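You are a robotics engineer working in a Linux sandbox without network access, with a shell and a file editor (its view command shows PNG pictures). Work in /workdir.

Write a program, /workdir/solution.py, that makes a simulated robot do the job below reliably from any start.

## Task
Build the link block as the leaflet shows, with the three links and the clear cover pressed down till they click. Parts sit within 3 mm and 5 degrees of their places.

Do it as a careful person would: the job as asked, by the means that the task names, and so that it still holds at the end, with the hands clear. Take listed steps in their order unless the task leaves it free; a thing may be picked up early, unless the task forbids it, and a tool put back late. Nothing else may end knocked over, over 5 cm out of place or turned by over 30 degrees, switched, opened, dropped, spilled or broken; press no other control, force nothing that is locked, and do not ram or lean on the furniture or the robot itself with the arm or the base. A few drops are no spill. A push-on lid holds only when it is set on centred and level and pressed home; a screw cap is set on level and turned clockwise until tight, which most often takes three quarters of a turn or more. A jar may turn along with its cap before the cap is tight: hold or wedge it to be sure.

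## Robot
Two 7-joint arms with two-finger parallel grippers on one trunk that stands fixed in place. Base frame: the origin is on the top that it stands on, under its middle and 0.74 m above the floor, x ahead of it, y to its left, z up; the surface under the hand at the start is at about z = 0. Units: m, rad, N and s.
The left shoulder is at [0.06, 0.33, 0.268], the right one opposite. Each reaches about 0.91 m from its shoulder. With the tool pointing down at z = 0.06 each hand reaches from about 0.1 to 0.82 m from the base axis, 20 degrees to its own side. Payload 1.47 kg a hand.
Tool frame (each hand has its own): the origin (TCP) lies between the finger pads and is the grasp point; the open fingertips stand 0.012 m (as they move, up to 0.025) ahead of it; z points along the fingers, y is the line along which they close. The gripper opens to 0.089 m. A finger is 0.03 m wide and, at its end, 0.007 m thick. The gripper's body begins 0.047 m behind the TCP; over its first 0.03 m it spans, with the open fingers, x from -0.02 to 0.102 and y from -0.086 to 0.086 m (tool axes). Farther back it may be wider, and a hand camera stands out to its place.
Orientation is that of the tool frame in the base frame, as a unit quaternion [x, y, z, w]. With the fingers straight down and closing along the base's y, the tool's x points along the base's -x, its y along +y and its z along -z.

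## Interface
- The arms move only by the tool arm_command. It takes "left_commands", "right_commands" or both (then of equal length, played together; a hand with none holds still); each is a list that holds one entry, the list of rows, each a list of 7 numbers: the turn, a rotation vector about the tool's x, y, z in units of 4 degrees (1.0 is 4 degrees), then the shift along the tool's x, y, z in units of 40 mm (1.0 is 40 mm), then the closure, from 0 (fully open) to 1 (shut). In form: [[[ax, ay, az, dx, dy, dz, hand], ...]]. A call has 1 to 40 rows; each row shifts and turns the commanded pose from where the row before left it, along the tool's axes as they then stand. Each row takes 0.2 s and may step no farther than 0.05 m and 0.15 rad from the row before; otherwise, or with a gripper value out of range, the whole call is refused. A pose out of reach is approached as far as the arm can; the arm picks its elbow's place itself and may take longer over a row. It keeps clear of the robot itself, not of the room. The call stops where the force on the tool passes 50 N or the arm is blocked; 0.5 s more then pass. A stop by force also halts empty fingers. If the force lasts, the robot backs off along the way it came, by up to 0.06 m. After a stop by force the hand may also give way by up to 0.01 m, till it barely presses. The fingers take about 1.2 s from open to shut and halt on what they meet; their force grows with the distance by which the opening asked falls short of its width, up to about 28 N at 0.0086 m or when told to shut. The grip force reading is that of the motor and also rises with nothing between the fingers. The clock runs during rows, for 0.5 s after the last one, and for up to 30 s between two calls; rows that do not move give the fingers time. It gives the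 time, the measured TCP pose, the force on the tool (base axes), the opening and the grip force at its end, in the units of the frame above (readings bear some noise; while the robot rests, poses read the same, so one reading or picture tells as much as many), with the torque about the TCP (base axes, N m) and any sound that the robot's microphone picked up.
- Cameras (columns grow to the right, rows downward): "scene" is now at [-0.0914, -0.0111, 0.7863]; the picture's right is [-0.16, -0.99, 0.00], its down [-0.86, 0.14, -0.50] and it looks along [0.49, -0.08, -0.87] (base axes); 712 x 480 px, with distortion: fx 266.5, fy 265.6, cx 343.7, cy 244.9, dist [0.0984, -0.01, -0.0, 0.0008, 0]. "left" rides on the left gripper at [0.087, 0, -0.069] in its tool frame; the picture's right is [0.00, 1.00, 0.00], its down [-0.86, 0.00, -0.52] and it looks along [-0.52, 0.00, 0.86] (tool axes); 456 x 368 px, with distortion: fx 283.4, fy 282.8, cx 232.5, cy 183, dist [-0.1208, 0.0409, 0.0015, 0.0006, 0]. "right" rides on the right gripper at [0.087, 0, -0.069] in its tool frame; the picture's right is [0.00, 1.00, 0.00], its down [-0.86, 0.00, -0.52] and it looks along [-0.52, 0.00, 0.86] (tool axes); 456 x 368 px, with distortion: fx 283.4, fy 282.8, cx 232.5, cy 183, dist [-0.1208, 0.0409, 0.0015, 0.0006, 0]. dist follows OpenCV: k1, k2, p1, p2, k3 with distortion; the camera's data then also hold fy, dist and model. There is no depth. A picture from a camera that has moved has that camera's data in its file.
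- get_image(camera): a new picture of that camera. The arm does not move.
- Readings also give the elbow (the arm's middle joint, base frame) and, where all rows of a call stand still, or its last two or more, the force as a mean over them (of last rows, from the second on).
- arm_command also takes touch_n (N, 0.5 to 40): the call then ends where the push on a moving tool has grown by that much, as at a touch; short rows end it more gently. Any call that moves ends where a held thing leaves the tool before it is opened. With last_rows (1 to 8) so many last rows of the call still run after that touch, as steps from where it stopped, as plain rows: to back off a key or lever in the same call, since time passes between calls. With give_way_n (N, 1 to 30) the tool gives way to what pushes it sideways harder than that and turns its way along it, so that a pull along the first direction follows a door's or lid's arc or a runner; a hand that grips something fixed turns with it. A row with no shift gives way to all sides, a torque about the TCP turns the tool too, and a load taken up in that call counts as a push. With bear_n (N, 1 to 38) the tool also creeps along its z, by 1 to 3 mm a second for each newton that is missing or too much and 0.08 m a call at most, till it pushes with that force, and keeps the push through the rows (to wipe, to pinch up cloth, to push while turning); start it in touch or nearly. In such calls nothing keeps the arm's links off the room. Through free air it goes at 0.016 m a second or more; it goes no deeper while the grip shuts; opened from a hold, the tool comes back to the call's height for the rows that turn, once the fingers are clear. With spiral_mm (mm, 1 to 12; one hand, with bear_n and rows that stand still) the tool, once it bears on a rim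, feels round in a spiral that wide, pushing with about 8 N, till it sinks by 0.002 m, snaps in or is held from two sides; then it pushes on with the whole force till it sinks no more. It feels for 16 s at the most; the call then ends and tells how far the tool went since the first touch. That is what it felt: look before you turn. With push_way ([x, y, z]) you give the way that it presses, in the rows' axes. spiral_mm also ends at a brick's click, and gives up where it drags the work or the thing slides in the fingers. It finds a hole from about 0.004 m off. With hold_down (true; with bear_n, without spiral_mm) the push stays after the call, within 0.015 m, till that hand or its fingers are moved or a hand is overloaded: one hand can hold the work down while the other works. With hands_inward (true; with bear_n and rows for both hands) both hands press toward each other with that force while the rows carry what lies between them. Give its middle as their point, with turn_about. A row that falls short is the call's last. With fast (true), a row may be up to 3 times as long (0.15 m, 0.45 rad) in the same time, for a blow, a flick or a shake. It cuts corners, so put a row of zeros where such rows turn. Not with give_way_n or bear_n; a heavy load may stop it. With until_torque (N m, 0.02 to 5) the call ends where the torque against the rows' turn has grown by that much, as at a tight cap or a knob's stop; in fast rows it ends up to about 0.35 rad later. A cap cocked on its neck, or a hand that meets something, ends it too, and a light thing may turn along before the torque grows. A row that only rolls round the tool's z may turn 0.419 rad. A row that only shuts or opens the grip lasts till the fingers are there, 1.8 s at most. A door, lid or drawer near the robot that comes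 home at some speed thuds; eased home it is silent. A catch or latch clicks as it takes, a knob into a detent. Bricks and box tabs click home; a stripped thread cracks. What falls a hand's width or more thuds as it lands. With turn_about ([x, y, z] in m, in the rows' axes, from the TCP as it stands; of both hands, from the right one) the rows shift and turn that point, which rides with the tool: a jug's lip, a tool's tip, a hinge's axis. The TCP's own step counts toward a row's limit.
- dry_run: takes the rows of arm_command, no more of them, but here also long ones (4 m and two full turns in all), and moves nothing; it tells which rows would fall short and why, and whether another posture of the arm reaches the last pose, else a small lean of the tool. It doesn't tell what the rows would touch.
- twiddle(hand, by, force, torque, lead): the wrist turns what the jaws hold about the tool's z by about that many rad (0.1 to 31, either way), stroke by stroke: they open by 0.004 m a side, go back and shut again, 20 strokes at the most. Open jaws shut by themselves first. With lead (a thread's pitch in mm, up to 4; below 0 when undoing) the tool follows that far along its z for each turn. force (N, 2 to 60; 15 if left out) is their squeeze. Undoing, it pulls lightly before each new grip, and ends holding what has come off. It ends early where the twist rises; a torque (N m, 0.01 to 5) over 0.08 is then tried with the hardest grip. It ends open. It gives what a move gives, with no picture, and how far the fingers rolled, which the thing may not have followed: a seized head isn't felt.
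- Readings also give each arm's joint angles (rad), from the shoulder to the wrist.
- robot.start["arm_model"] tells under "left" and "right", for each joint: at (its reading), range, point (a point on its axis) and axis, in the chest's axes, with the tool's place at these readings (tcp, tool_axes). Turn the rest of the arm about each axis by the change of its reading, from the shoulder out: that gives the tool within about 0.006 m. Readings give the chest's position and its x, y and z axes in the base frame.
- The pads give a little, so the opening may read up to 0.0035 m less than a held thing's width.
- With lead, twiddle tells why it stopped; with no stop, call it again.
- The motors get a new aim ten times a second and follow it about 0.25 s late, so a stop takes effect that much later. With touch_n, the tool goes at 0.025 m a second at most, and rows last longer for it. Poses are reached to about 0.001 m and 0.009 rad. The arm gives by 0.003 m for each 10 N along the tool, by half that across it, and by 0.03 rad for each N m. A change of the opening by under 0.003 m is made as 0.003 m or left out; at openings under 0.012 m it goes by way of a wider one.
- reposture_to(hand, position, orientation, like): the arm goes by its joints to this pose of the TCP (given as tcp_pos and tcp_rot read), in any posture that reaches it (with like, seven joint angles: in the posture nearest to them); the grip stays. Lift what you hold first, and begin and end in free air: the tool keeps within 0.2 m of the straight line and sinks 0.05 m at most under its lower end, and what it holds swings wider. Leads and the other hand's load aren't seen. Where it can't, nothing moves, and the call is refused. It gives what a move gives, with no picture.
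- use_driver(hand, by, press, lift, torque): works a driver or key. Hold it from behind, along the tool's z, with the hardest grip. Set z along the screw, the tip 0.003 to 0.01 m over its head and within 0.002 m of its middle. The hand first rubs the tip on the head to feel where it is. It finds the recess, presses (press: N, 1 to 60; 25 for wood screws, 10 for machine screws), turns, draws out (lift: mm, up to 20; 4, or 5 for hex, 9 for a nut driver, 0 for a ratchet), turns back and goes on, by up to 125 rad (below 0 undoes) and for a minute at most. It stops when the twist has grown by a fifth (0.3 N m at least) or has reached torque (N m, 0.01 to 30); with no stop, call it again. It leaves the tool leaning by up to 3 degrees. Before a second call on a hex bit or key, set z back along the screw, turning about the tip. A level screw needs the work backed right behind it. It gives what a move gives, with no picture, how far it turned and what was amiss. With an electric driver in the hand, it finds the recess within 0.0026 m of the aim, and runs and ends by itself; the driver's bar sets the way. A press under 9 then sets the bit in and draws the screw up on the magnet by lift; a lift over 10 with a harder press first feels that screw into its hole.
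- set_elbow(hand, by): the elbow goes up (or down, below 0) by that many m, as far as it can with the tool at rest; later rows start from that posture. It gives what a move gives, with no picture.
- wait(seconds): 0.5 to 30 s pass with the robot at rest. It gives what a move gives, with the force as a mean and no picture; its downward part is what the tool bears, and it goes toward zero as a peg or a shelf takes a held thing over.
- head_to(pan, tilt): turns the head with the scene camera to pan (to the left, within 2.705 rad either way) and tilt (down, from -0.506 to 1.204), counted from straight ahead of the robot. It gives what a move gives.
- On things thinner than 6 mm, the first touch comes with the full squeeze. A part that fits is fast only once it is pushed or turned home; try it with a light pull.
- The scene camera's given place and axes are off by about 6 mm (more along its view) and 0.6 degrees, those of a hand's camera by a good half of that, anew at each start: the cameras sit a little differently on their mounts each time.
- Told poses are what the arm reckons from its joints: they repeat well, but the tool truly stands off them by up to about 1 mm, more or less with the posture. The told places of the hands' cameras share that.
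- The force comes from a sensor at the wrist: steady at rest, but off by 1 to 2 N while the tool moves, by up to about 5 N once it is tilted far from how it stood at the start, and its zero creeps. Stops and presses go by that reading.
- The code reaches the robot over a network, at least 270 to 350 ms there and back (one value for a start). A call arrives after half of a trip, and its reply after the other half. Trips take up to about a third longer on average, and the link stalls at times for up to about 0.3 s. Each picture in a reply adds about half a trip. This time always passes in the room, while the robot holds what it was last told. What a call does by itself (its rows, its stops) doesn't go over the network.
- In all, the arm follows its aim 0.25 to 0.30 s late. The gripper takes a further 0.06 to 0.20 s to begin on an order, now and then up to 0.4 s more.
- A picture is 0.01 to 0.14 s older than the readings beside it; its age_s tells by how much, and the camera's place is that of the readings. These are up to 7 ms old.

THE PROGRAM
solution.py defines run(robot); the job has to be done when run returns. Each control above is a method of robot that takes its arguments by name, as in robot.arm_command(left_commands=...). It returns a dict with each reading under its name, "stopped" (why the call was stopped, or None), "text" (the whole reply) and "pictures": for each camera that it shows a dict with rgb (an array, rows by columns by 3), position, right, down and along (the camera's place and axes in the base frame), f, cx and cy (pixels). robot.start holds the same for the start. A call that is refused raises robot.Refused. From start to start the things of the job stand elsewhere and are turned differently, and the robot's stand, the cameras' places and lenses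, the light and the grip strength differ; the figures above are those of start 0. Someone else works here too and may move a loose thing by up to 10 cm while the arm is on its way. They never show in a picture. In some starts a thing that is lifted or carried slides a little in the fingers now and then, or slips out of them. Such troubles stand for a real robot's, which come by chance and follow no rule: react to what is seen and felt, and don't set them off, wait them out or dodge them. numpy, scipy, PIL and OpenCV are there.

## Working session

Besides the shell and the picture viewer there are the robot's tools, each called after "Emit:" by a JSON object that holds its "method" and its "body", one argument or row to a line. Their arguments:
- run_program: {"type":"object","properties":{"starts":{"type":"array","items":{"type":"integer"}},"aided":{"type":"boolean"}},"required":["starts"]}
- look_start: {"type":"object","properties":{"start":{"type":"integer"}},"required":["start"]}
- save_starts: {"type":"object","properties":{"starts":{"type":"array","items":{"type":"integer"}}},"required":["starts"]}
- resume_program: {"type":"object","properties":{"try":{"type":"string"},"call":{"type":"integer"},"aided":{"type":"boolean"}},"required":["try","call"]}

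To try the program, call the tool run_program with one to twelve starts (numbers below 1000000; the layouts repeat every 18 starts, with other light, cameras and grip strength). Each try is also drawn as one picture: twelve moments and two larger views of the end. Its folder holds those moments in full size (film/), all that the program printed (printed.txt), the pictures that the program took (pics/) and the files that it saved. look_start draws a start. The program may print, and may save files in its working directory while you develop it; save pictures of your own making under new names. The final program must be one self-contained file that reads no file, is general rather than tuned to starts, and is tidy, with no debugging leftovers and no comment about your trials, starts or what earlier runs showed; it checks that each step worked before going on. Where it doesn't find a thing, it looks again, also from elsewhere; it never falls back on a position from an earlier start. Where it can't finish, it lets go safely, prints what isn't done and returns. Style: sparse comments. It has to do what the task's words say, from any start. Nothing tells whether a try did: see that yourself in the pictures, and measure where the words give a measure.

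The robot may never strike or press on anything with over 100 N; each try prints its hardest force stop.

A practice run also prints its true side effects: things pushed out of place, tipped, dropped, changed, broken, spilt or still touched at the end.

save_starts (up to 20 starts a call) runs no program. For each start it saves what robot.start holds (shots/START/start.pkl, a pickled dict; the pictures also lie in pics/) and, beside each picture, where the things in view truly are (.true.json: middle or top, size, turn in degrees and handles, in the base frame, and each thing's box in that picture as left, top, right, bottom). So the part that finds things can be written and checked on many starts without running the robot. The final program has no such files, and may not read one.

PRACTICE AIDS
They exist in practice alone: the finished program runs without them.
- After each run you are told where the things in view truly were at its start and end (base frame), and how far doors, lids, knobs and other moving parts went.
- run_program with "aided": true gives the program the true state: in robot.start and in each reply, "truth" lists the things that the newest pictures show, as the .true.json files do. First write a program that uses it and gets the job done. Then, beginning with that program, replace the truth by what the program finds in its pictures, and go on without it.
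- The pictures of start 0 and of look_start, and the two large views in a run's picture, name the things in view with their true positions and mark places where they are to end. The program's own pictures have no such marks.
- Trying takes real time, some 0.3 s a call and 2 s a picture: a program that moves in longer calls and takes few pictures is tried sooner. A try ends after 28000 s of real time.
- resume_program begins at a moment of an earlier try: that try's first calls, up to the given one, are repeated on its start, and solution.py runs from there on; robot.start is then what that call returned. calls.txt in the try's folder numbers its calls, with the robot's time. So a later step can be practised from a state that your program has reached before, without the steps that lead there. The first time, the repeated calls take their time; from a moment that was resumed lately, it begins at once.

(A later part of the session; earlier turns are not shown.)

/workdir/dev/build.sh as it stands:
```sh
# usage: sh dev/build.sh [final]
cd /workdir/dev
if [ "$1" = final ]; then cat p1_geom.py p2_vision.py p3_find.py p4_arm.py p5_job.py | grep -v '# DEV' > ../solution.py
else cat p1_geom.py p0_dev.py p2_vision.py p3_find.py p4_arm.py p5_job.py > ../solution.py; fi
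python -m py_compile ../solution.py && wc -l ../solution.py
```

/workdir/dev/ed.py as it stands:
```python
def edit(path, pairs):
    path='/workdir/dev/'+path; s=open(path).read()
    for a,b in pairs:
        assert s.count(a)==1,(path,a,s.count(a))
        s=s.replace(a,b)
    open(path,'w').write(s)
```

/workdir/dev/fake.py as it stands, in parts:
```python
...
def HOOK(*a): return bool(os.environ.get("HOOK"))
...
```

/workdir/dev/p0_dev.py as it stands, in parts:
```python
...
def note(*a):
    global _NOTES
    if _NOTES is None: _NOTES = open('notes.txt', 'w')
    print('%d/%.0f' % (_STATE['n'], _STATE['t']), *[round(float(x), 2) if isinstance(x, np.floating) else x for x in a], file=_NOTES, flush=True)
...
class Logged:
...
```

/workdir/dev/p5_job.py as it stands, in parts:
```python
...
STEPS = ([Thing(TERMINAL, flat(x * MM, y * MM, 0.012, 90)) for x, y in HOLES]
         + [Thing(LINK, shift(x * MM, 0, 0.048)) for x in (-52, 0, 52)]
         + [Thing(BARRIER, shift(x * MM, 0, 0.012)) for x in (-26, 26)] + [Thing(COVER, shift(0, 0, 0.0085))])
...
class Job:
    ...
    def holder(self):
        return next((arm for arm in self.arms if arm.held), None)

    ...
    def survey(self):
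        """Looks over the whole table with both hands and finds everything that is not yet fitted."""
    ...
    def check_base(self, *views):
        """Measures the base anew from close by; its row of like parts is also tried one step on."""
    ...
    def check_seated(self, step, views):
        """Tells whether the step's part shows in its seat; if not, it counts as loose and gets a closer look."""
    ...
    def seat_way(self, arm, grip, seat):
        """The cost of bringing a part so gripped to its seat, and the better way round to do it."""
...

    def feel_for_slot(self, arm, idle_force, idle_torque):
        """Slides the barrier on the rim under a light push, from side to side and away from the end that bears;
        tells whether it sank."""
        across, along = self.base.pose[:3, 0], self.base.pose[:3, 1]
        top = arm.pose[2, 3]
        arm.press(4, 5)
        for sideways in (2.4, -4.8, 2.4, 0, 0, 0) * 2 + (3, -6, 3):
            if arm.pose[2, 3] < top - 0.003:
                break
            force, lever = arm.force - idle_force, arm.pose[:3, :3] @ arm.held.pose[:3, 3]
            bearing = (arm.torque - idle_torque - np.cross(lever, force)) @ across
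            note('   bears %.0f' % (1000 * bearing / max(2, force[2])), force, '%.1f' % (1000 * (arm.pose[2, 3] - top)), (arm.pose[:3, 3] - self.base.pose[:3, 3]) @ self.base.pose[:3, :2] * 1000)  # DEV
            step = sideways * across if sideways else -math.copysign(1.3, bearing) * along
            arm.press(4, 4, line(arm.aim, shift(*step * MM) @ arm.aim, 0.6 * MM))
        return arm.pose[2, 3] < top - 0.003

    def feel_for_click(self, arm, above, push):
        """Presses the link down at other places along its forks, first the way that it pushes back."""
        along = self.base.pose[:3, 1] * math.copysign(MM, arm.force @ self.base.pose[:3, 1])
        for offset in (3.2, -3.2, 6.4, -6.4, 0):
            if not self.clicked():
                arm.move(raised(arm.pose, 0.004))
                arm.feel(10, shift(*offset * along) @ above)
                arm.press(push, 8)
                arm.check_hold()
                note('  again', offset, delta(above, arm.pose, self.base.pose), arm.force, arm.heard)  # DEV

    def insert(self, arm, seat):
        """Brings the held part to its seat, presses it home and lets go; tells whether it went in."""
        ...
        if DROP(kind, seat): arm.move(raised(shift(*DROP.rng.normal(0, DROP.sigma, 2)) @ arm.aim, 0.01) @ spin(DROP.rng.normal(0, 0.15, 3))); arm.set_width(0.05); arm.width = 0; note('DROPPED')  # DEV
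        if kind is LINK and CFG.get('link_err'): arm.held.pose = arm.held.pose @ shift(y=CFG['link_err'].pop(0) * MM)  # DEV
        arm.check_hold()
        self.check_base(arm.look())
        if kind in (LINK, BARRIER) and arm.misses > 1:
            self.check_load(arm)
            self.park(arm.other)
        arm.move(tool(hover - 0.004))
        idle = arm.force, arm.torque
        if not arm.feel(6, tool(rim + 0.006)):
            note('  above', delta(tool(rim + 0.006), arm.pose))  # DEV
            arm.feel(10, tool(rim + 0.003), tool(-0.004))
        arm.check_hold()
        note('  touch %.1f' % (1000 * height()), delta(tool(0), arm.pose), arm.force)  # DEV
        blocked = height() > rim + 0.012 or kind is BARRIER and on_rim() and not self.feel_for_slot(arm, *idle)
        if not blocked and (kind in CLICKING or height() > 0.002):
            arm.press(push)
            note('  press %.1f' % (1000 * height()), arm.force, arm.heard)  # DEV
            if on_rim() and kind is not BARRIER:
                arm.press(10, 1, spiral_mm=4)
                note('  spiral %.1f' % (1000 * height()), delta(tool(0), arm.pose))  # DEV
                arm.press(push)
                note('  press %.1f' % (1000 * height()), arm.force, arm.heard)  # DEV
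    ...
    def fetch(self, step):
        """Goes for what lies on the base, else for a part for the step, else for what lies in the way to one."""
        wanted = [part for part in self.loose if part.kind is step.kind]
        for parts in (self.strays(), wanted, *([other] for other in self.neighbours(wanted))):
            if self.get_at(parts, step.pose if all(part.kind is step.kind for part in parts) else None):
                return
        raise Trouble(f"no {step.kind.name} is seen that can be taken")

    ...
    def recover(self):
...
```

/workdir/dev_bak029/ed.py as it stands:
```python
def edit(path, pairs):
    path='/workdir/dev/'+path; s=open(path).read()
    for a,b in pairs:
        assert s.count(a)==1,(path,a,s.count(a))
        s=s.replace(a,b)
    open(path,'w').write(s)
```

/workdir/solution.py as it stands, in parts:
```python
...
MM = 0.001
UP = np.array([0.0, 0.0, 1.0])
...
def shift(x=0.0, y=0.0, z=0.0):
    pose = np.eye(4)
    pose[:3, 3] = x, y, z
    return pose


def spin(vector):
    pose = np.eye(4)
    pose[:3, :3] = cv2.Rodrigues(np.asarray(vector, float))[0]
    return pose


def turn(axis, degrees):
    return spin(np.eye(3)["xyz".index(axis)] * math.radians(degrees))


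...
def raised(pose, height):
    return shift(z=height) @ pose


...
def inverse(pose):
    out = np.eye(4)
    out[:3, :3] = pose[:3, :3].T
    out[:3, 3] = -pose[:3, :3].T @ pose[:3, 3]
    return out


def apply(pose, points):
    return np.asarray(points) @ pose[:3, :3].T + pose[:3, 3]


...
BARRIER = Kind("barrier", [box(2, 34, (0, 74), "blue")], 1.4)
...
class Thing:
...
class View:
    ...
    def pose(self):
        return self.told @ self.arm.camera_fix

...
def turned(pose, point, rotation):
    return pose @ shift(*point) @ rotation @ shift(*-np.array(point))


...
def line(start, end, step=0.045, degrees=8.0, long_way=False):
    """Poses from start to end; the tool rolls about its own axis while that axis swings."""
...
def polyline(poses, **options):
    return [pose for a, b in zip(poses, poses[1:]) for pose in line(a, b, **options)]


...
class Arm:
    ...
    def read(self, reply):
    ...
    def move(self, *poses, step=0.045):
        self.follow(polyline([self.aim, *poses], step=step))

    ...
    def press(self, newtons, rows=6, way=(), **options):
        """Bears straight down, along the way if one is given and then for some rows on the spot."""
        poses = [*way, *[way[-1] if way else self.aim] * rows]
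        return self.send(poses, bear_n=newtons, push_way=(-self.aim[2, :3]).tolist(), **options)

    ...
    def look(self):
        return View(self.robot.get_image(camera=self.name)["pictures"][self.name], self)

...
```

```bash
cd /workdir; cp -r dev dev_bak031; cd dev; python - <<'E'
from ed import edit
s=open('p5_job.py').read()
a=s.index('    def feel_for_slot'); b=s.index('    def feel_for_click')
edit('p5_job.py',[(s[a:b],'''    def feel_for_slot(self, arm):
        """Tilts the barrier on the rim, slides its low corner across till it drops into the slot and then along
        till the other corner follows; tells whether it sank."""
        across, along = self.base.pose[:3, :2].T * (-1) ** arm.misses
        start = (arm.pose @ arm.held.pose)[:3, 3] - BARRIER.high[1] * along
        corner = apply(inverse(arm.pose), start)

        def tilted(degrees):
            return turned(arm.aim, corner, spin(across @ arm.aim[:3, :3] * math.radians(degrees)))

        def slide(way, steps, depth):
            for step in steps:
                note('   corner', (apply(arm.pose, corner) - start) @ np.array([across, along, UP]).T * 1000, arm.force @ np.array([across, along, UP]).T, '%.3f' % (arm.torque @ across))  # DEV
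                if apply(arm.pose, corner)[2] < start[2] - depth:
                    return True
                arm.press(4, 3, line(arm.aim, shift(*1.2 * MM * step * way) @ arm.aim, 0.6 * MM))
            return False

        arm.press(4, 3, polyline([arm.aim, tilted(5), shift(*0.005 * along) @ tilted(5)], step=MM, degrees=1))
        if not (slide(across, [1] * 2 + [-1] * 5 + [1] * 7 + [-1] * 4, 0.0015) and slide(-along, [1] * 12, 0.009)):
            return False
        arm.press(4, 2, line(arm.aim, tilted(-5), degrees=1))
        note('   level', (apply(arm.pose, corner) - start) @ np.array([across, along, UP]).T * 1000, arm.force @ np.array([across, along, UP]).T, '%.3f' % (arm.torque @ across))  # DEV
        return True

'''),
('''        idle = arm.force, arm.torque
''',''),('self.feel_for_slot(arm, *idle)','self.feel_for_slot(arm)')])
E
cat > exp5.py <<'E'

def run(robot):
    j = Job(Logged(robot))
    for arm in j.arms: arm.move(raised(arm.aim, max(0.01, 0.33 - arm.aim[2, 3])))
    STEPS[:] = STEPS[9:]
    j.survey(); step = STEPS[0]
    errors = [(0, 3, 0, 0), (2.2, 0, 0, 0), (1.5, 3, 0, 0), (-1.8, -3, 0, 0), (1.5, 2.5, 0, 1.2), (-1.5, 2, 2, 0), (2.8, -4, -2, -0.8), (0, -6, 0, 0)]
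    if HOOK(3016): errors = [tuple(-np.array(e)) for e in errors]
    for ex, ey, ax, az in errors:
        try:
            for _ in range(6):
                if j.stale: j.survey()
                if j.holder(): break
                j.fetch(step)
            arm = j.holder(); note('ERROR', ex, ey, ax, az)
            place = j.seat_way(arm, arm.grip, step.pose)[1]
            err = shift(ex * MM, ey * MM) @ turn('x', ax) @ turn('z', az)
            arm.held.pose = arm.held.pose @ err
            ok = j.insert(arm, place); note('RESULT', ok)
            if not ok:
                arm.held.pose = arm.held.pose @ inverse(err); note('AGAIN', j.insert(arm, place))
            v = arm.look(); j.check_base(v); note('SEATED', j.check_seated(step, [v]))
            j.loose.append(Thing(BARRIER, j.base.pose @ step.pose, False))
        except Trouble as e:
            note('TROUBLE', e); j.recover(); j.stale = True
E
cd ..; sh dev/build.sh; cat dev/exp5.py >> solution.py
```

```text
2065 ../solution.py
```

Emit:
{"method": "run_program", "body": {
  "starts": [3013,3016]
}}

```text
start 3013: the program ran to its end; ended at 541 s after 273 calls; force stops 0; side effects: none; picture: runs/038_start3013/film.png
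truly, at the start (base frame, m): link block base middle [0.35, -0.004, 0.014], turned 20.0 degrees; large fork terminal middle [0.219, 0.174, 0.025], turned 137.0 degrees; large fork terminal middle [0.262, 0.25, 0.029], turned 21.0 degrees; large fork terminal middle [0.238, 0.108, 0.025], turned 178.0 degrees; large fork terminal middle [0.375, 0.108, 0.025], turned -48.0 degrees; large fork terminal middle [0.424, 0.389, 0.025], turned -57.0 degrees; large fork terminal middle [0.316, 0.175, 0.029], turned -132.0 degrees; blue barrier middle [0.286, -0.297, 0.041], turned -91.0 degrees; blue barrier middle [0.285, -0.387, 0.041], turned -91.0 degrees; copper link middle [0.386, 0.325, 0.022], turned -90.0 degrees; copper link middle [0.461, 0.147, 0.007], turned -5.0 degrees; copper link middle [0.206, 0.236, 0.007], turned 11.0 degrees; clear cover middle [0.405, -0.223, 0.062], turned -108.0 degrees; link block leaflet middle [0.619, -0.088, 0.133], turned -89.0 degrees; black parts board middle [0.33, 0.25, 0.009], turned -90.0 degrees; black parts board middle [0.337, -0.344, 0.009], turned -91.0 degrees
truly, at the end (base frame, m): link block base middle [0.35, -0.004, 0.014], turned 20.0 degrees; large fork terminal middle [0.219, 0.174, 0.025], turned 137.0 degrees; large fork terminal middle [0.262, 0.25, 0.029], turned 21.0 degrees; large fork terminal middle [0.238, 0.108, 0.025], turned 178.0 degrees; large fork terminal middle [0.375, 0.108, 0.025], turned -48.0 degrees; large fork terminal middle [0.424, 0.389, 0.025], turned -57.0 degrees; large fork terminal middle [0.316, 0.175, 0.029], turned -132.0 degrees; blue barrier middle [0.327, -0.013, 0.049], turned -160.0 degrees; blue barrier middle [0.285, -0.387, 0.041], turned -91.0 degrees; copper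 link middle [0.386, 0.325, 0.022], turned -90.0 degrees; copper link middle [0.461, 0.147, 0.007], turned -5.0 degrees; copper link middle [0.206, 0.236, 0.007], turned 11.0 degrees; clear cover middle [0.405, -0.223, 0.062], turned -108.0 degrees; link block leaflet middle [0.619, -0.088, 0.133], turned -89.0 degrees; black parts board middle [0.33, 0.25, 0.009], turned -90.0 degrees; black parts board middle [0.337, -0.344, 0.009], turned -91.0 degrees

start 3016: the program ran to its end; ended at 549 s after 262 calls; force stops 0; side effects: none; picture: runs/038_start3016/film.png
truly, at the start (base frame, m): link block base middle [0.347, 0.018, 0.014], turned -49.0 degrees; large fork terminal middle [0.437, 0.159, 0.025], turned 2.0 degrees; large fork terminal middle [0.218, 0.263, 0.025], turned 36.0 degrees; large fork terminal middle [0.219, 0.373, 0.025], turned 168.0 degrees; large fork terminal middle [0.316, 0.3, 0.029], turned 109.0 degrees; large fork terminal middle [0.316, 0.225, 0.029], turned -132.0 degrees; blue barrier middle [0.315, -0.213, 0.041], turned -101.0 degrees; blue barrier middle [0.298, -0.302, 0.041], turned -101.0 degrees; copper link middle [0.418, 0.452, 0.007], turned 88.0 degrees; copper link middle [0.254, 0.166, 0.018], turned -95.0 degrees; copper link middle [0.386, 0.225, 0.022], turned -90.0 degrees; clear cover middle [0.442, -0.314, 0.062], turned 143.0 degrees; link block leaflet middle [0.612, 0.024, 0.133], turned -87.0 degrees; black parts board middle [0.33, 0.3, 0.009], turned -90.0 degrees; black parts board middle [0.357, -0.268, 0.009], turned -101.0 degrees
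truly, at the end (base frame, m): link block base middle [0.347, 0.018, 0.014], turned -49.0 degrees; large fork terminal middle [0.235, 0.442, 0.025], turned 155.0 degrees; large fork terminal middle [0.437, 0.159, 0.025], turned 2.0 degrees; large fork terminal middle [0.218, 0.263, 0.025], turned 36.0 degrees; large fork terminal middle [0.219, 0.373, 0.025], turned 168.0 degrees; large fork terminal middle [0.316, 0.3, 0.029], turned 109.0 degrees; large fork terminal middle [0.316, 0.225, 0.029], turned -132.0 degrees; blue barrier middle [0.33, 0.038, 0.049], turned -49.0 degrees; blue barrier middle [0.298, -0.302, 0.041], turned -101.0 degrees; copper link middle [0.254, 0.166, 0.018], turned -95.0 degrees; copper link middle [0.386, 0.225, 0.022], turned -90.0 degrees; clear cover middle [0.442, -0.313, 0.062], turned 143.0 degrees; black parts board middle [0.33, 0.3, 0.009], turned -90.0 degrees; link block leaflet middle [0.612, 0.024, 0.133], turned -87.0 degrees; duster middle [0.321, -0.534, 0.017], its own corners [[0.385, -0.603, 0.001], [0.421, -0.527, 0.009], [0.231, -0.489, 0.001], [0.26, -0.626, 0.001]], 27% lying open; black parts board middle [0.357, -0.268, 0.009], turned -101.0 degrees
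```

```bash
cd /workdir; grep -vE "part \(|grip w|take |above" runs/038_start3013/notes.txt | cut -c1-150
```

```text
31/77 calibrated right [2.5 3.2 3. ] [-0.3, -0.42, 0.09] 3 0.79
38/98 calibrated left [ 0.5 -2.5 -4.4] [-0.04, -0.09, -0.06] 3 0.82
38/98 label 2.61
38/98   base (0.1 0.5 0.0|0.0 0.0 -0.0) 0.83
38/98 survey [('b', np.float64(1.68), [286.0, -296.0, 41.0], 0), ('b', np.float64(1.61), [285.0, -386.0, 41.0], 0), ('c?', np.float64(1.69), [405.0, -
46/133 ERROR 0 3 0 0
48/135   base (0.7 0.4 0.0|0.0 0.0 0.1) 0.73
51/141   touch 15.4 (0.2 0.7 15.4|-0.2 -0.4 -0.5) [-0.2 -0.3  0.6]
52/145    corner [ 1.4  4.  -4.8] [ 1.2 -0.4  5.1] 0.101
52/145    corner [ 1.4  4.  -4.8] [ 1.2 -0.4  5.1] 0.101
53/147    corner [ 1.3  4.1 -5.1] [ 0.7 -0.1  5.1] 0.135
54/149    corner [ 0.9  3.6 -5.6] [0.9 0.2 5.4] 0.256
55/151    corner [ 1.4  2.8 -5.4] [0.1 0.7 3.4] 0.179
56/153    corner [ 1.3  1.7 -5.6] [-0.1  0.4  3.2] 0.147
57/155    corner [ 1.7  0.7 -5.9] [0.1 0.6 3.5] 0.220
58/157    corner [ 1.4 -0.8 -5.9] [-0.1  0.6  3.5] 0.196
59/158    corner [  1.6  -3.  -10.3] [0.1 0.8 0.2] 0.001
60/161    level [  0.8  -3.9 -14.9] [0.6 0.6 2.8] -0.039
62/164 RESULT True
63/164   base (-0.3 0.3 0.0|0.0 0.0 -0.0) 0.74
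63/164   seated (0.3 0.1 0.1|0.0 0.0 0.0) 1.54
63/164 SEATED True
70/173 ERROR 2.2 0 0 0
72/174   base (0.0 0.1 0.0|0.0 0.0 -0.0) 0.76
75/181   touch 0.3 (1.3 0.8 0.3|-0.1 -0.1 -0.1) [ 0.7 -2.2  8.6]
78/185 RESULT True
79/185   base (-0.0 0.1 0.0|0.0 0.0 0.0) 0.74
79/185   seated (0.1 0.1 -0.2|0.0 0.0 0.0) 1.56
79/185 SEATED True
86/195 ERROR 1.5 3 0 0
88/196   base (0.1 -0.4 0.0|0.0 0.0 -0.0) 0.76
91/202   touch 15.7 (0.5 0.1 15.7|-0.2 -0.4 0.2) [-0.2  0.4  0.9]
92/206    corner [-0.5  4.4 -5.5] [ 0.1 -1.5  4.4] 0.032
92/206    corner [-0.5  4.4 -5.5] [ 0.1 -1.5  4.4] 0.032
93/208    corner [-0.5  4.7 -5.8] [ 0.2 -0.4  5.1] 0.163
94/210    corner [-0.2  3.5 -5.8] [-0.3 -0.3  3.7] 0.160
95/212    corner [-0.4  2.8 -6. ] [-0.1  0.   3.8] 0.154
96/214    corner [-0.3  1.5 -6.2] [-0.7  0.9  3.2] 0.174
97/216    corner [-0.2  0.7 -6.3] [-0.6  0.6  3.4] 0.209
98/218    corner [-0.7 -0.3 -6.8] [0.2 0.8 5.2] 0.305
99/221    corner [-0.8 -1.8 -6.6] [-0.5  0.9  3.4] 0.178
100/223    corner [ -0.1  -3.9 -10.3] [-0.3  1.2 -0.1] 0.093
101/225    level [ -0.4  -4.8 -15.4] [0.4 1.1 3.2] -0.027
103/228 RESULT True
104/228   base (0.0 0.3 0.0|0.0 0.0 0.0) 0.74
104/228   seated (0.3 0.1 -0.2|0.0 0.0 0.0) 1.44
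104/228 SEATED True
111/238 ERROR -1.8 -3 0 0
113/239   base (0.2 -0.0 0.0|0.0 0.0 0.1) 0.75
116/244   touch 15.8 (0.8 0.2 15.8|0.0 0.0 0.1) [-0.2 -0.1  0.9]
117/249    corner [ 1.   5.2 -5.8] [1.5 0.6 1. ] 0.098
117/249    corner [ 1.   5.2 -5.8] [1.5 0.6 1. ] 0.098
118/251    corner [ 0.7  4.  -7.4] [ 0.9 -0.3  0.8] -0.044
119/253    corner [  0.9   3.5 -15. ] [1.3 2.3 1.7] 0.167
120/255    level [  0.7   2.4 -15.9] [1.8 0.5 4.7] -0.008
123/260 RESULT True
124/260   base (-0.1 0.1 0.0|0.0 0.0 -0.0) 0.73
124/260   seated (1.0 0.1 5.8|0.0 0.0 0.0) 1.37
130/275   examined barrier 3 1.68 ('(-0.2 0.0 -0.1|-0.6 1.7 -0.0)', [327.0, -12.0, 49.0], [-0.03, 0.0, 1.0])
130/275 SEATED True
137/291 ERROR 1.5 2.5 0 1.2
139/292   base (0.0 -0.1 0.0|0.0 0.0 -0.0) 0.75
142/298   touch 15.1 (1.4 1.4 15.1|-0.5 -0.3 -0.0) [0.1 0.  0.5]
143/303    corner [ 0.4  1.7 -4.6] [ 0.6 -3.5  3.5] -0.144
143/303    corner [ 0.4  1.7 -4.6] [ 0.6 -3.5  3.5] -0.144
144/305    corner [ 0.4  2.1 -4.8] [ 0.6 -1.7  3.8] -0.001
145/306    corner [ 0.5  2.  -5. ] [ 0.1 -1.6  2.8] 0.009
146/308    corner [ 0.6  2.3 -5.3] [-0.3  0.4  3. ] 0.181
147/310    corner [ 0.9  2.1 -5.5] [-0.1  1.5  3.2] 0.253
148/312    corner [ 1.   1.3 -5.8] [0.2 2.6 3.4] 0.350
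149/314    corner [ 0.8  0.8 -6. ] [-0.2  3.   2.3] 0.377
150/316    corner [ 0.6 -0.1 -6. ] [-0.2  3.2  2.3] 0.385
151/318    corner [ 0.7 -1.7 -6.6] [-0.9  2.6  0.9] 0.212
152/320    corner [ 0.7 -2.6 -7.6] [0.2 4.2 3.3] 0.287
153/322    corner [ 0.3 -2.6 -8.2] [0.7 5.9 4.5] 0.384
154/324    corner [ 0.7 -2.7 -8.7] [-0.1  7.3  3. ] 0.496
158/331 RESULT True
159/331   base (-0.2 0.5 0.0|0.0 0.0 -0.3) 0.76
159/331   seated (-0.2 0.0 1.6|0.0 0.0 0.0) 1.58
159/331 SEATED True
166/341 ERROR -1.5 2 2 0
168/342   base (0.1 -0.1 0.0|0.0 0.0 0.0) 0.74
171/348   touch 16.1 (0.2 0.2 16.1|0.4 -0.0 -0.0) [ 0.4  0.1 -0.2]
172/352    corner [  0.3   0.5 -12.8] [ 1.4 -7.   2.5] -0.528
172/352    corner [  0.3   0.5 -12.8] [ 1.4 -7.   2.5] -0.528
173/355    level [  0.4   0.4 -15.1] [ 1.5 -7.6  2.6] -0.553
176/359 RESULT True
177/359   base (-0.2 -0.2 0.0|0.0 0.0 -0.0) 0.74
177/359   seated (0.7 0.1 7.8|0.0 0.0 0.0) 1.34
183/374   examined barrier 3 1.68 ('(-0.1 -0.6 -0.1|-0.7 1.8 -0.1)', [327.0, -12.0, 49.0], [-0.03, -0.0, 1.0])
183/374 SEATED True
190/390 ERROR 2.8 -4 -2 -0.8
192/391   base (0.3 -0.1 0.0|0.0 0.0 0.2) 0.75
195/397   touch 16.9 (0.3 0.8 16.8|0.0 -0.4 0.1) [-0.3  0.3  1.5]
196/401    corner [ 1.1  2.7 -2. ] [ 0.3 -0.3  4.7] -0.201
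196/401    corner [ 1.1  2.7 -2. ] [ 0.3 -0.3  4.7] -0.201
197/403    corner [ 1.1  3.1 -2. ] [-0.1 -0.7  3. ] -0.200
198/405    corner [ 1.2  2.6 -2. ] [-0.2  1.   3.8] -0.035
199/407    corner [ 1.2  1.6 -2. ] [-0.4  1.1  3.4] -0.063
200/409    corner [ 1.1  0.9 -2. ] [-0.2  0.8  3.2] -0.031
201/411    corner [ 1.5 -0.7 -2. ] [-0.2  0.9  3.2] -0.050
202/412    corner [ 1.1 -1.9 -1.9] [0.2 0.9 4.7] -0.104
203/414    corner [ 1.2 -3.5 -2. ] [0.4 1.1 4.9] -0.110
204/416    corner [ 1.1 -4.9 -2. ] [0.2 0.5 3.3] -0.032
205/418    corner [ 1.2 -6.4 -2.2] [0.1 0.6 3.1] -0.057
206/420    corner [ 1.1 -7.3 -2.2] [-0.6  0.4  2.9] -0.063
207/422    corner [ 1.1 -8.5 -2.4] [0.1 0.9 3.5] -0.013
209/425 RESULT False
211/426   base (0.0 -0.1 0.0|0.0 0.0 -0.0) 0.76
214/433   base (-0.3 -1.0 0.0|0.0 0.0 -0.1) 0.77
214/433   load (-0.5 -0.0 -1.5|0.0 -0.3 0.0) 1.64 0
219/444   touch 1.4 (0.2 0.2 1.4|-0.1 -0.1 -0.2) [0.5 0.  0.8]
221/446 AGAIN True
222/446   base (0.1 0.2 0.0|0.0 0.0 -0.0) 0.74
222/446   seated (-0.1 -0.0 0.2|0.0 0.0 0.0) 1.57
222/446 SEATED True
229/457 ERROR 0 -6 0 0
231/458   base (-0.1 0.0 0.0|0.0 0.0 0.0) 0.74
234/464   touch 16.0 (0.6 0.4 16.0|0.1 0.1 0.2) [0.5 0.2 0.7]
235/468    corner [-0.2  3.3  0.3] [-0.  -1.3  4.2] -0.237
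236/470    corner [0.7 3.7 0.4] [-0.6 -1.1  2.8] -0.186
237/472    corner [2.3 4.4 0.2] [-1.  -0.3  2.8] -0.138
238/473    corner [2.1 4.8 0.3] [ 0.4 -0.4  3.9] -0.160
239/475    corner [1.4 4.6 0.3] [ 0.6 -0.6  3.9] -0.161
240/477    corner [0.5 4.3 0.3] [ 1.  -0.4  3.7] -0.125
241/479    corner [-1.1  3.9  0.1] [ 0.8 -0.3  3.4] -0.126
242/481    corner [-2.1  4.   0.4] [ 1.6 -0.7  3.5] -0.184
243/483    corner [-1.9  4.5 -0.1] [1.  0.6 5.3] -0.137
244/484    corner [-0.7  4.2 -0. ] [ 0.3 -0.1  3.7] -0.103
245/486    corner [ 0.1  4.5 -0.1] [0.  0.6 5.5] -0.137
246/488    corner [0.9 4.6 0.3] [-0.8 -0.2  3.3] -0.142
247/490    corner [2.  4.8 0.1] [-0.4  0.8  5.2] -0.071
248/492    corner [2.6 4.7 0.2] [-1.   0.8  5.1] -0.087
249/494    corner [ 3.8  4.6 -0. ] [-2.   0.2  3.1] -0.063
250/496    corner [ 3.9  4.5 -0.1] [-1.1 -0.1  3.5] -0.087
251/498    corner [3.4 4.5 0. ] [-0.3 -0.4  4. ] -0.152
252/499    corner [2.6 5.1 0.2] [ 0.5 -0.8  1.7] -0.102
254/502 RESULT False
256/504   base (0.1 -0.2 0.0|0.0 0.0 -0.0) 0.77
259/509   base (-0.3 -1.1 0.0|0.0 0.0 -0.0) 0.75
259/509   load (0.2 -0.1 -1.1|-0.0 0.3 0.0) 1.64 0
264/522   touch 1.0 (0.7 -0.1 1.0|-0.2 0.0 -0.1) [0.1 0.1 0.8]
266/525 AGAIN True
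267/525   base (-0.4 0.2 0.0|0.0 0.0 0.1) 0.74
267/525   seated (0.8 0.1 7.9|0.0 0.0 0.0) 1.3
273/541   examined barrier 3 1.7 ('(-0.0 -0.9 -0.3|-0.7 1.9 -0.2)', [327.0, -12.0, 49.0], [-0.03, 0.0, 1.0])
273/541 SEATED True
```

```bash
cd /workdir; grep -vE "part \(|grip w|take |above" runs/038_start3016/notes.txt | cut -c1-150
```

```text
31/81 calibrated right [3.7 3.1 6.6] [-0.07, 0.01, -0.04] 3 0.83
38/104 calibrated left [0.5 4.  4.4] [-0.13, -0.1, -0.11] 3 0.78
38/104 label -1.85
38/104   base (-0.4 0.7 0.0|0.0 0.0 -0.0) 0.72
38/104 survey [('b', np.float64(1.67), [297.0, -299.0, 41.0], 0), ('b', np.float64(1.61), [315.0, -211.0, 41.0], 0), ('c?', np.float64(1.59), [441.0, 
46/141 ERROR 0 -3 0 0
48/143   base (-0.5 0.3 0.0|0.0 0.0 -0.0) 0.73
51/150   touch 0.2 (1.0 1.0 0.2|-0.1 0.0 0.0) [0.  0.  0.3]
53/153 RESULT True
54/153   base (-0.0 0.2 0.0|0.0 0.0 0.1) 0.7
54/153   seated (0.1 0.1 1.2|0.0 0.0 0.0) 1.6
54/153 SEATED True
64/174 ERROR -2.2 -0.0 -0.0 -0.0
66/175   base (0.9 -1.2 0.0|0.0 0.0 0.0) 0.72
69/181   touch 15.9 (0.3 -0.7 15.9|-0.1 -0.2 -0.1) [-0.3 -0.1  1.1]
70/186    corner [ 1.   3.8 -0.4] [-0.2 -0.9  3.3] -0.188
71/188    corner [ 1.1  4.2 -0.1] [-0.4 -0.9  3.2] -0.120
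72/189    corner [ 2.7  4.2 -0.2] [-0.8 -0.4  3.5] -0.117
73/191    corner [ 2.6  4.3 -0.3] [ 0.  -0.3  3.7] -0.055
74/193    corner [ 1.9  4.1 -0.2] [ 0.6 -1.   3.9] -0.095
75/195    corner [ 0.3  5.  -0.3] [ 0.9 -0.2  3.9] -0.040
76/197    corner [-0.9  4.5 -0.4] [1.  0.1 3.8] -0.117
77/199    corner [-1.9  4.6 -0.3] [ 1.  -0.6  3.8] -0.131
78/201    corner [-1.4  4.5 -0.3] [ 0.  -0.1  3.3] -0.130
79/203    corner [-0.7  4.8 -0.4] [-0.3 -0.2  3.2] -0.167
80/205    corner [ 0.2  4.6 -0.5] [0.7 0.2 5.4] -0.137
81/206    corner [ 1.5  4.5 -0.5] [ 0.2 -0.6  5.3] -0.148
82/208    corner [ 2.8  4.8 -0.6] [-0.8 -0.6  3.2] -0.109
83/210    corner [ 4.8  5.3 -5.4] [-0.3 -0.4 -0.3] 0.048
83/210    corner [ 4.8  5.3 -5.4] [-0.3 -0.4 -0.3] 0.048
84/212    corner [ 3.7  4.7 -6.3] [0.4 0.3 5. ] 0.265
85/214    corner [ 4.1  3.8 -6.5] [0.3 0.4 5.1] 0.255
86/216    corner [  4.8   1.1 -10.2] [-0.8  0.  -0.1] -0.023
87/219    level [  4.3   0.8 -16.5] [-0.8 -0.9  3.2] 0.011
89/223 RESULT True
90/223   base (0.0 -0.1 0.0|0.0 0.0 -0.1) 0.69
90/223   seated (-0.1 -0.2 1.4|0.0 0.0 0.0) 1.49
90/223 SEATED True
97/238 ERROR -1.5 -3.0 -0.0 -0.0
99/239   base (0.2 0.4 0.0|0.0 0.0 -0.0) 0.73
102/245   touch 16.3 (0.9 -0.7 16.3|-0.0 0.0 -0.1) [ 0.  -0.3  0.6]
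103/249    corner [ 1.1  3.8 -0.1] [ 0.1 -1.   2.8] -0.179
104/251    corner [ 2.5  5.  -4.9] [ 0.6 -0.  -0.2] -0.023
104/251    corner [ 2.5  5.  -4.9] [ 0.6 -0.  -0.2] -0.023
105/253    corner [  2.3   3.8 -12. ] [ 0.5 -0.   0.2] 0.066
106/255    level [  2.3   3.2 -16.3] [ 1.5 -1.   4.2] 0.010
108/259 RESULT True
109/259   base (-0.2 -0.1 0.0|0.0 0.0 -0.0) 0.73
109/259   seated (0.9 -0.2 5.1|0.0 0.0 0.0) 1.41
115/270   examined barrier 3 1.59 ('(0.1 0.4 0.2|1.3 1.0 -0.1)', [330.0, 37.0, 49.0], [-0.03, 0.0, 1.0])
115/270 SEATED True
122/284 ERROR 1.8 3.0 -0.0 -0.0
124/285   base (0.0 -0.4 0.0|0.0 0.0 0.2) 0.72
127/291   touch 16.0 (0.3 -0.3 16.0|0.2 0.2 0.1) [-0.5  0.4  1.2]
128/296    corner [-0.2  3.7 -0.3] [ 0.3 -0.7  4.8] -0.149
129/298    corner [ 1.2  4.1 -0.6] [-0.8 -0.8  2.7] -0.060
130/300    corner [ 1.7  4.1 -0.5] [-0.3 -0.4  4.9] -0.103
131/302    corner [ 1.2  4.  -0.4] [1.  0.5 5.5] -0.104
132/304    corner [ 0.3  4.  -0.5] [ 0.8 -0.   3.8] -0.088
133/306    corner [-0.1  3.8 -0.5] [ 1.  -0.2  3.4] -0.158
134/308    corner [-2.2  4.3 -4.7] [-0.   0.1  0.1] -0.040
134/308    corner [-2.2  4.3 -4.7] [-0.   0.1  0.1] -0.040
135/310    corner [-2.6  3.8 -6.4] [1.1 0.1 4.3] 0.206
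136/312    corner [-2.5  2.2 -6.1] [ 0.5 -0.7  3.2] 0.112
137/314    corner [-2.5  1.8 -6.3] [0.3 0.2 3.2] 0.214
138/316    corner [-2.4  0.1 -6.4] [0.8 0.2 3.1] 0.177
139/318    corner [-2.6 -0.8 -6.6] [1.  0.6 3.3] 0.169
140/319    corner [ -1.8  -2.7 -11.7] [ 0.3 -0.1  0.2] 0.085
141/322    level [ -2.3  -2.9 -16.2] [ 0.7 -0.9  2.8] 0.032
143/325 RESULT True
144/325   base (0.3 0.1 0.0|0.0 0.0 -0.1) 0.69
144/325   seated (1.0 0.1 6.1|0.0 0.0 0.0) 1.25
150/340   examined barrier 3 1.59 ('(-0.3 0.4 0.1|1.4 1.1 -0.1)', [330.0, 37.0, 49.0], [-0.03, 0.0, 1.0])
150/340 SEATED True
157/354 ERROR -1.5 -2.5 -0.0 -1.2
159/355   base (0.0 -0.0 0.0|0.0 0.0 0.3) 0.66
162/361   touch 15.9 (0.9 -0.3 15.9|0.6 0.2 -0.2) [0.  0.1 1. ]
163/365    corner [-0.5  2.9 -0. ] [-0.2 -0.8  3.1] -0.212
164/367    corner [ 1.9  4.7 -4.4] [ 0.3  0.2 -0.2] 0.036
164/367    corner [ 1.9  4.7 -4.4] [ 0.3  0.2 -0.2] 0.036
165/369    corner [ 1.4  3.8 -8.5] [1.3 0.6 1.9] 0.026
166/371    corner [  1.2   3.8 -11.1] [1.  3.2 2.8] 0.168
167/374    level [  1.5   3.1 -13.6] [1.3 1.  2.5] 0.145
168/376   press -0.1 [-3.7  2.5 13.1] 
171/381 RESULT True
172/381   base (0.1 0.1 0.0|0.0 0.0 0.0) 0.68
172/381   seated (1.2 0.2 6.5|0.0 0.0 0.0) 1.23
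178/396   examined barrier 3 1.6 ('(0.2 0.9 0.3|1.7 1.1 -0.1)', [331.0, 37.0, 49.0], [-0.04, 0.0, 1.0])
178/396 SEATED True
185/410 ERROR 1.5 -2.0 -2.0 -0.0
187/412   base (-0.2 -0.2 0.0|0.0 0.0 0.1) 0.7
190/417   touch 14.2 (0.6 -1.3 14.2|0.4 -0.4 -0.0) [0.3 0.2 1.5]
191/422    corner [-0.3  5.6 -3.4] [ 1.2 -0.5  4.8] 0.140
191/422    corner [-0.3  5.6 -3.4] [ 1.2 -0.5  4.8] 0.140
192/424    corner [ 0.   5.1 -3.4] [0.  0.5 3.3] 0.155
193/426    corner [ 0.6  3.4 -4.9] [-0.3 -0.  -0.1] 0.013
194/428    corner [  0.4   3.4 -14.5] [0.4 2.2 0.4] 0.199
195/431    level [ -0.2   2.  -14.2] [-0.1  0.6  3.3] 0.134
197/434 RESULT True
198/434   base (-0.0 0.1 0.0|0.0 0.0 -0.0) 0.71
198/434   seated (0.1 -0.0 1.0|0.0 0.0 0.0) 1.43
198/434 SEATED True
206/446 ERROR -2.8 4.0 2.0 0.8
208/447   base (0.1 0.3 0.0|0.0 0.0 -0.0) 0.63
211/452   touch 16.8 (1.1 -0.3 16.7|0.6 -0.1 0.1) [0.1 0.1 1.1]
212/457    corner [-0.2  4.7 -0.4] [ 0.1 -1.1  3.1] -0.100
213/459    corner [ 1.4  5.5 -0.5] [-0.  -0.6  3.9] -0.099
214/461    corner [ 2.4  5.6 -0.6] [-0.7 -0.2  3.7] 0.004
215/463    corner [ 2.   5.9 -0.6] [ 0.3 -0.8  3.8] -0.090
216/465    corner [ 1.4  5.5 -0.6] [ 0.9 -0.2  3.8] -0.071
217/467    corner [ 0.1  5.5 -0.7] [ 1.2 -0.1  3.8] -0.052
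218/469    corner [-1.   5.5 -0.7] [1.6 0.1 4.1] -0.098
219/471    corner [-2.3  5.5 -0.4] [1.  0.3 4. ] -0.114
220/474    corner [-2.2  5.5 -0.5] [0.5 0.2 5.6] -0.107
221/476    corner [-1.4  5.4 -0.6] [-0.4 -0.2  3.2] -0.113
222/478    corner [-0.5  5.6 -0.8] [-0.5  0.5  3.6] -0.053
223/480    corner [ 1.1  5.7 -0.8] [-0.9 -0.4  3.5] -0.076
224/482    corner [ 1.7  5.6 -0.9] [-0.6  0.4  3.8] -0.047
225/484    corner [ 2.8  5.4 -0.8] [-0.4  0.1  3.9] -0.020
226/486    corner [ 4.9  5.6 -7.5] [-0.6 -0.4  0.1] 0.028
226/486    corner [ 4.9  5.6 -7.5] [-0.6 -0.4  0.1] 0.028
227/488    corner [ 4.9  5.3 -8. ] [-0.8  0.9  3.1] 0.156
228/490    corner [ 4.5  4.3 -8.2] [-0.5  0.6  3.3] 0.225
229/492    corner [ 4.4  3.1 -8.5] [-0.4  0.6  3.4] 0.210
230/494    corner [ 4.6  0.7 -8.7] [-0.7  0.9  2.9] 0.135
231/496    corner [ 4.7  0.4 -8.8] [-0.5  1.   3.4] 0.199
232/498    corner [  4.9  -1.9 -11.6] [-0.4  0.3  1.1] 0.027
233/501    level [  4.9  -2.2 -15.3] [-0.7 -0.7  0.5] -0.008
235/504 RESULT True
236/504   base (0.3 0.2 0.0|0.0 0.0 -0.0) 0.6
236/504   seated (0.3 0.0 0.4|0.0 0.0 0.0) 1.45
236/504 SEATED True
243/514 ERROR 0 6 0 0
245/515   base (-0.2 -0.1 0.0|0.0 0.0 -0.0) 0.65
248/521   touch 15.7 (0.8 -0.6 15.7|-0.2 -0.2 0.3) [ 0.   0.2 -0.2]
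249/525    corner [ 0.5  4.2 -5.7] [ 0.5 -2.   3.6] 0.031
249/525    corner [ 0.5  4.2 -5.7] [ 0.5 -2.   3.6] 0.031
250/527    corner [ 0.8  4.2 -6. ] [ 0.2 -0.2  3.3] 0.120
251/529    corner [ 0.7  3.7 -5.9] [0.4 0.3 3.3] 0.194
252/531    corner [ 0.8  3.  -6. ] [0.3 0.4 3.9] 0.203
253/533    corner [ 0.8  1.7 -6.2] [0.5 0.7 3.7] 0.194
254/535    corner [ 0.8  0.4 -6.2] [0.5 0.5 3.5] 0.223
255/537    corner [ 0.8 -1.7 -6.7] [0.4 0.  3.6] 0.174
256/538    corner [ 0.9 -2.9 -6.4] [0.4 0.6 3.2] 0.173
257/540    corner [ 1.  -3.9 -6.7] [0.2 0.7 3.4] 0.167
258/542    corner [  1.3  -5.4 -11.9] [0.5 1.7 0.2] 0.128
259/545    level [  0.6  -6.3 -15.9] [ 1.7 -0.   5.1] -0.061
261/548 RESULT True
262/548   base (-0.1 -0.1 0.0|0.0 0.0 -0.0) 0.64
262/548   seated (-0.1 0.1 1.8|0.0 0.0 0.0) 1.47
262/548 SEATED True
```

```bash
cd /workdir; ls; ls dev; cat dev/build.sh; wc -l dev/p*.py
```

```text
__pycache__
dev
dev_bak014
dev_bak015
dev_bak017
dev_bak019
dev_bak021
dev_bak025
dev_bak026
dev_bak029
dev_bak031
pics
runs
shots
solution.py
start0
tmp
__pycache__
build.sh
bv.py
cfg.py
collect.py
drops.pkl
drops.py
ed.py
exp2.py
exp3.py
exp4.py
exp5.py
fake.py
fake_l.py
fixL0.npy
fixR0.npy
fixes.pkl
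kin0.py
lay.py
layouts.pkl
lib0.py
m1.py
m2.py
mc.py
mc2.py
meas.py
mont.py
off.py
offl.py
p0_dev.py
p1_geom.py
p2_vision.py
p3_find.py
p4_arm.py
p5_job.py
rp.py
t2.sh
t_a.py
t_b.py
t_bar.py
t_c.py
t_col.py
t_cv.py
t_cv2.py
t_cv3.py
t_d.py
t_e.py
t_ex.py
t_f.py
t_find.py
t_g.py
t_h.py
t_i.py
t_j.py
t_k.py
t_mc.py
t_mc2.py
t_on.py
t_on2.py
t_slip.py
t_sv.py
vw.py
x.py
# usage: sh dev/build.sh [final]
cd /workdir/dev
if [ "$1" = final ]; then cat p1_geom.py p2_vision.py p3_find.py p4_arm.py p5_job.py | grep -v '# DEV' > ../solution.py
else cat p1_geom.py p0_dev.py p2_vision.py p3_find.py p4_arm.py p5_job.py > ../solution.py; fi
python -m py_compile ../solution.py && wc -l ../solution.py
    49 dev/p0_dev.py
   135 dev/p1_geom.py
   302 dev/p2_vision.py
   307 dev/p3_find.py
   389 dev/p4_arm.py
   883 dev/p5_job.py
  2065 total
```

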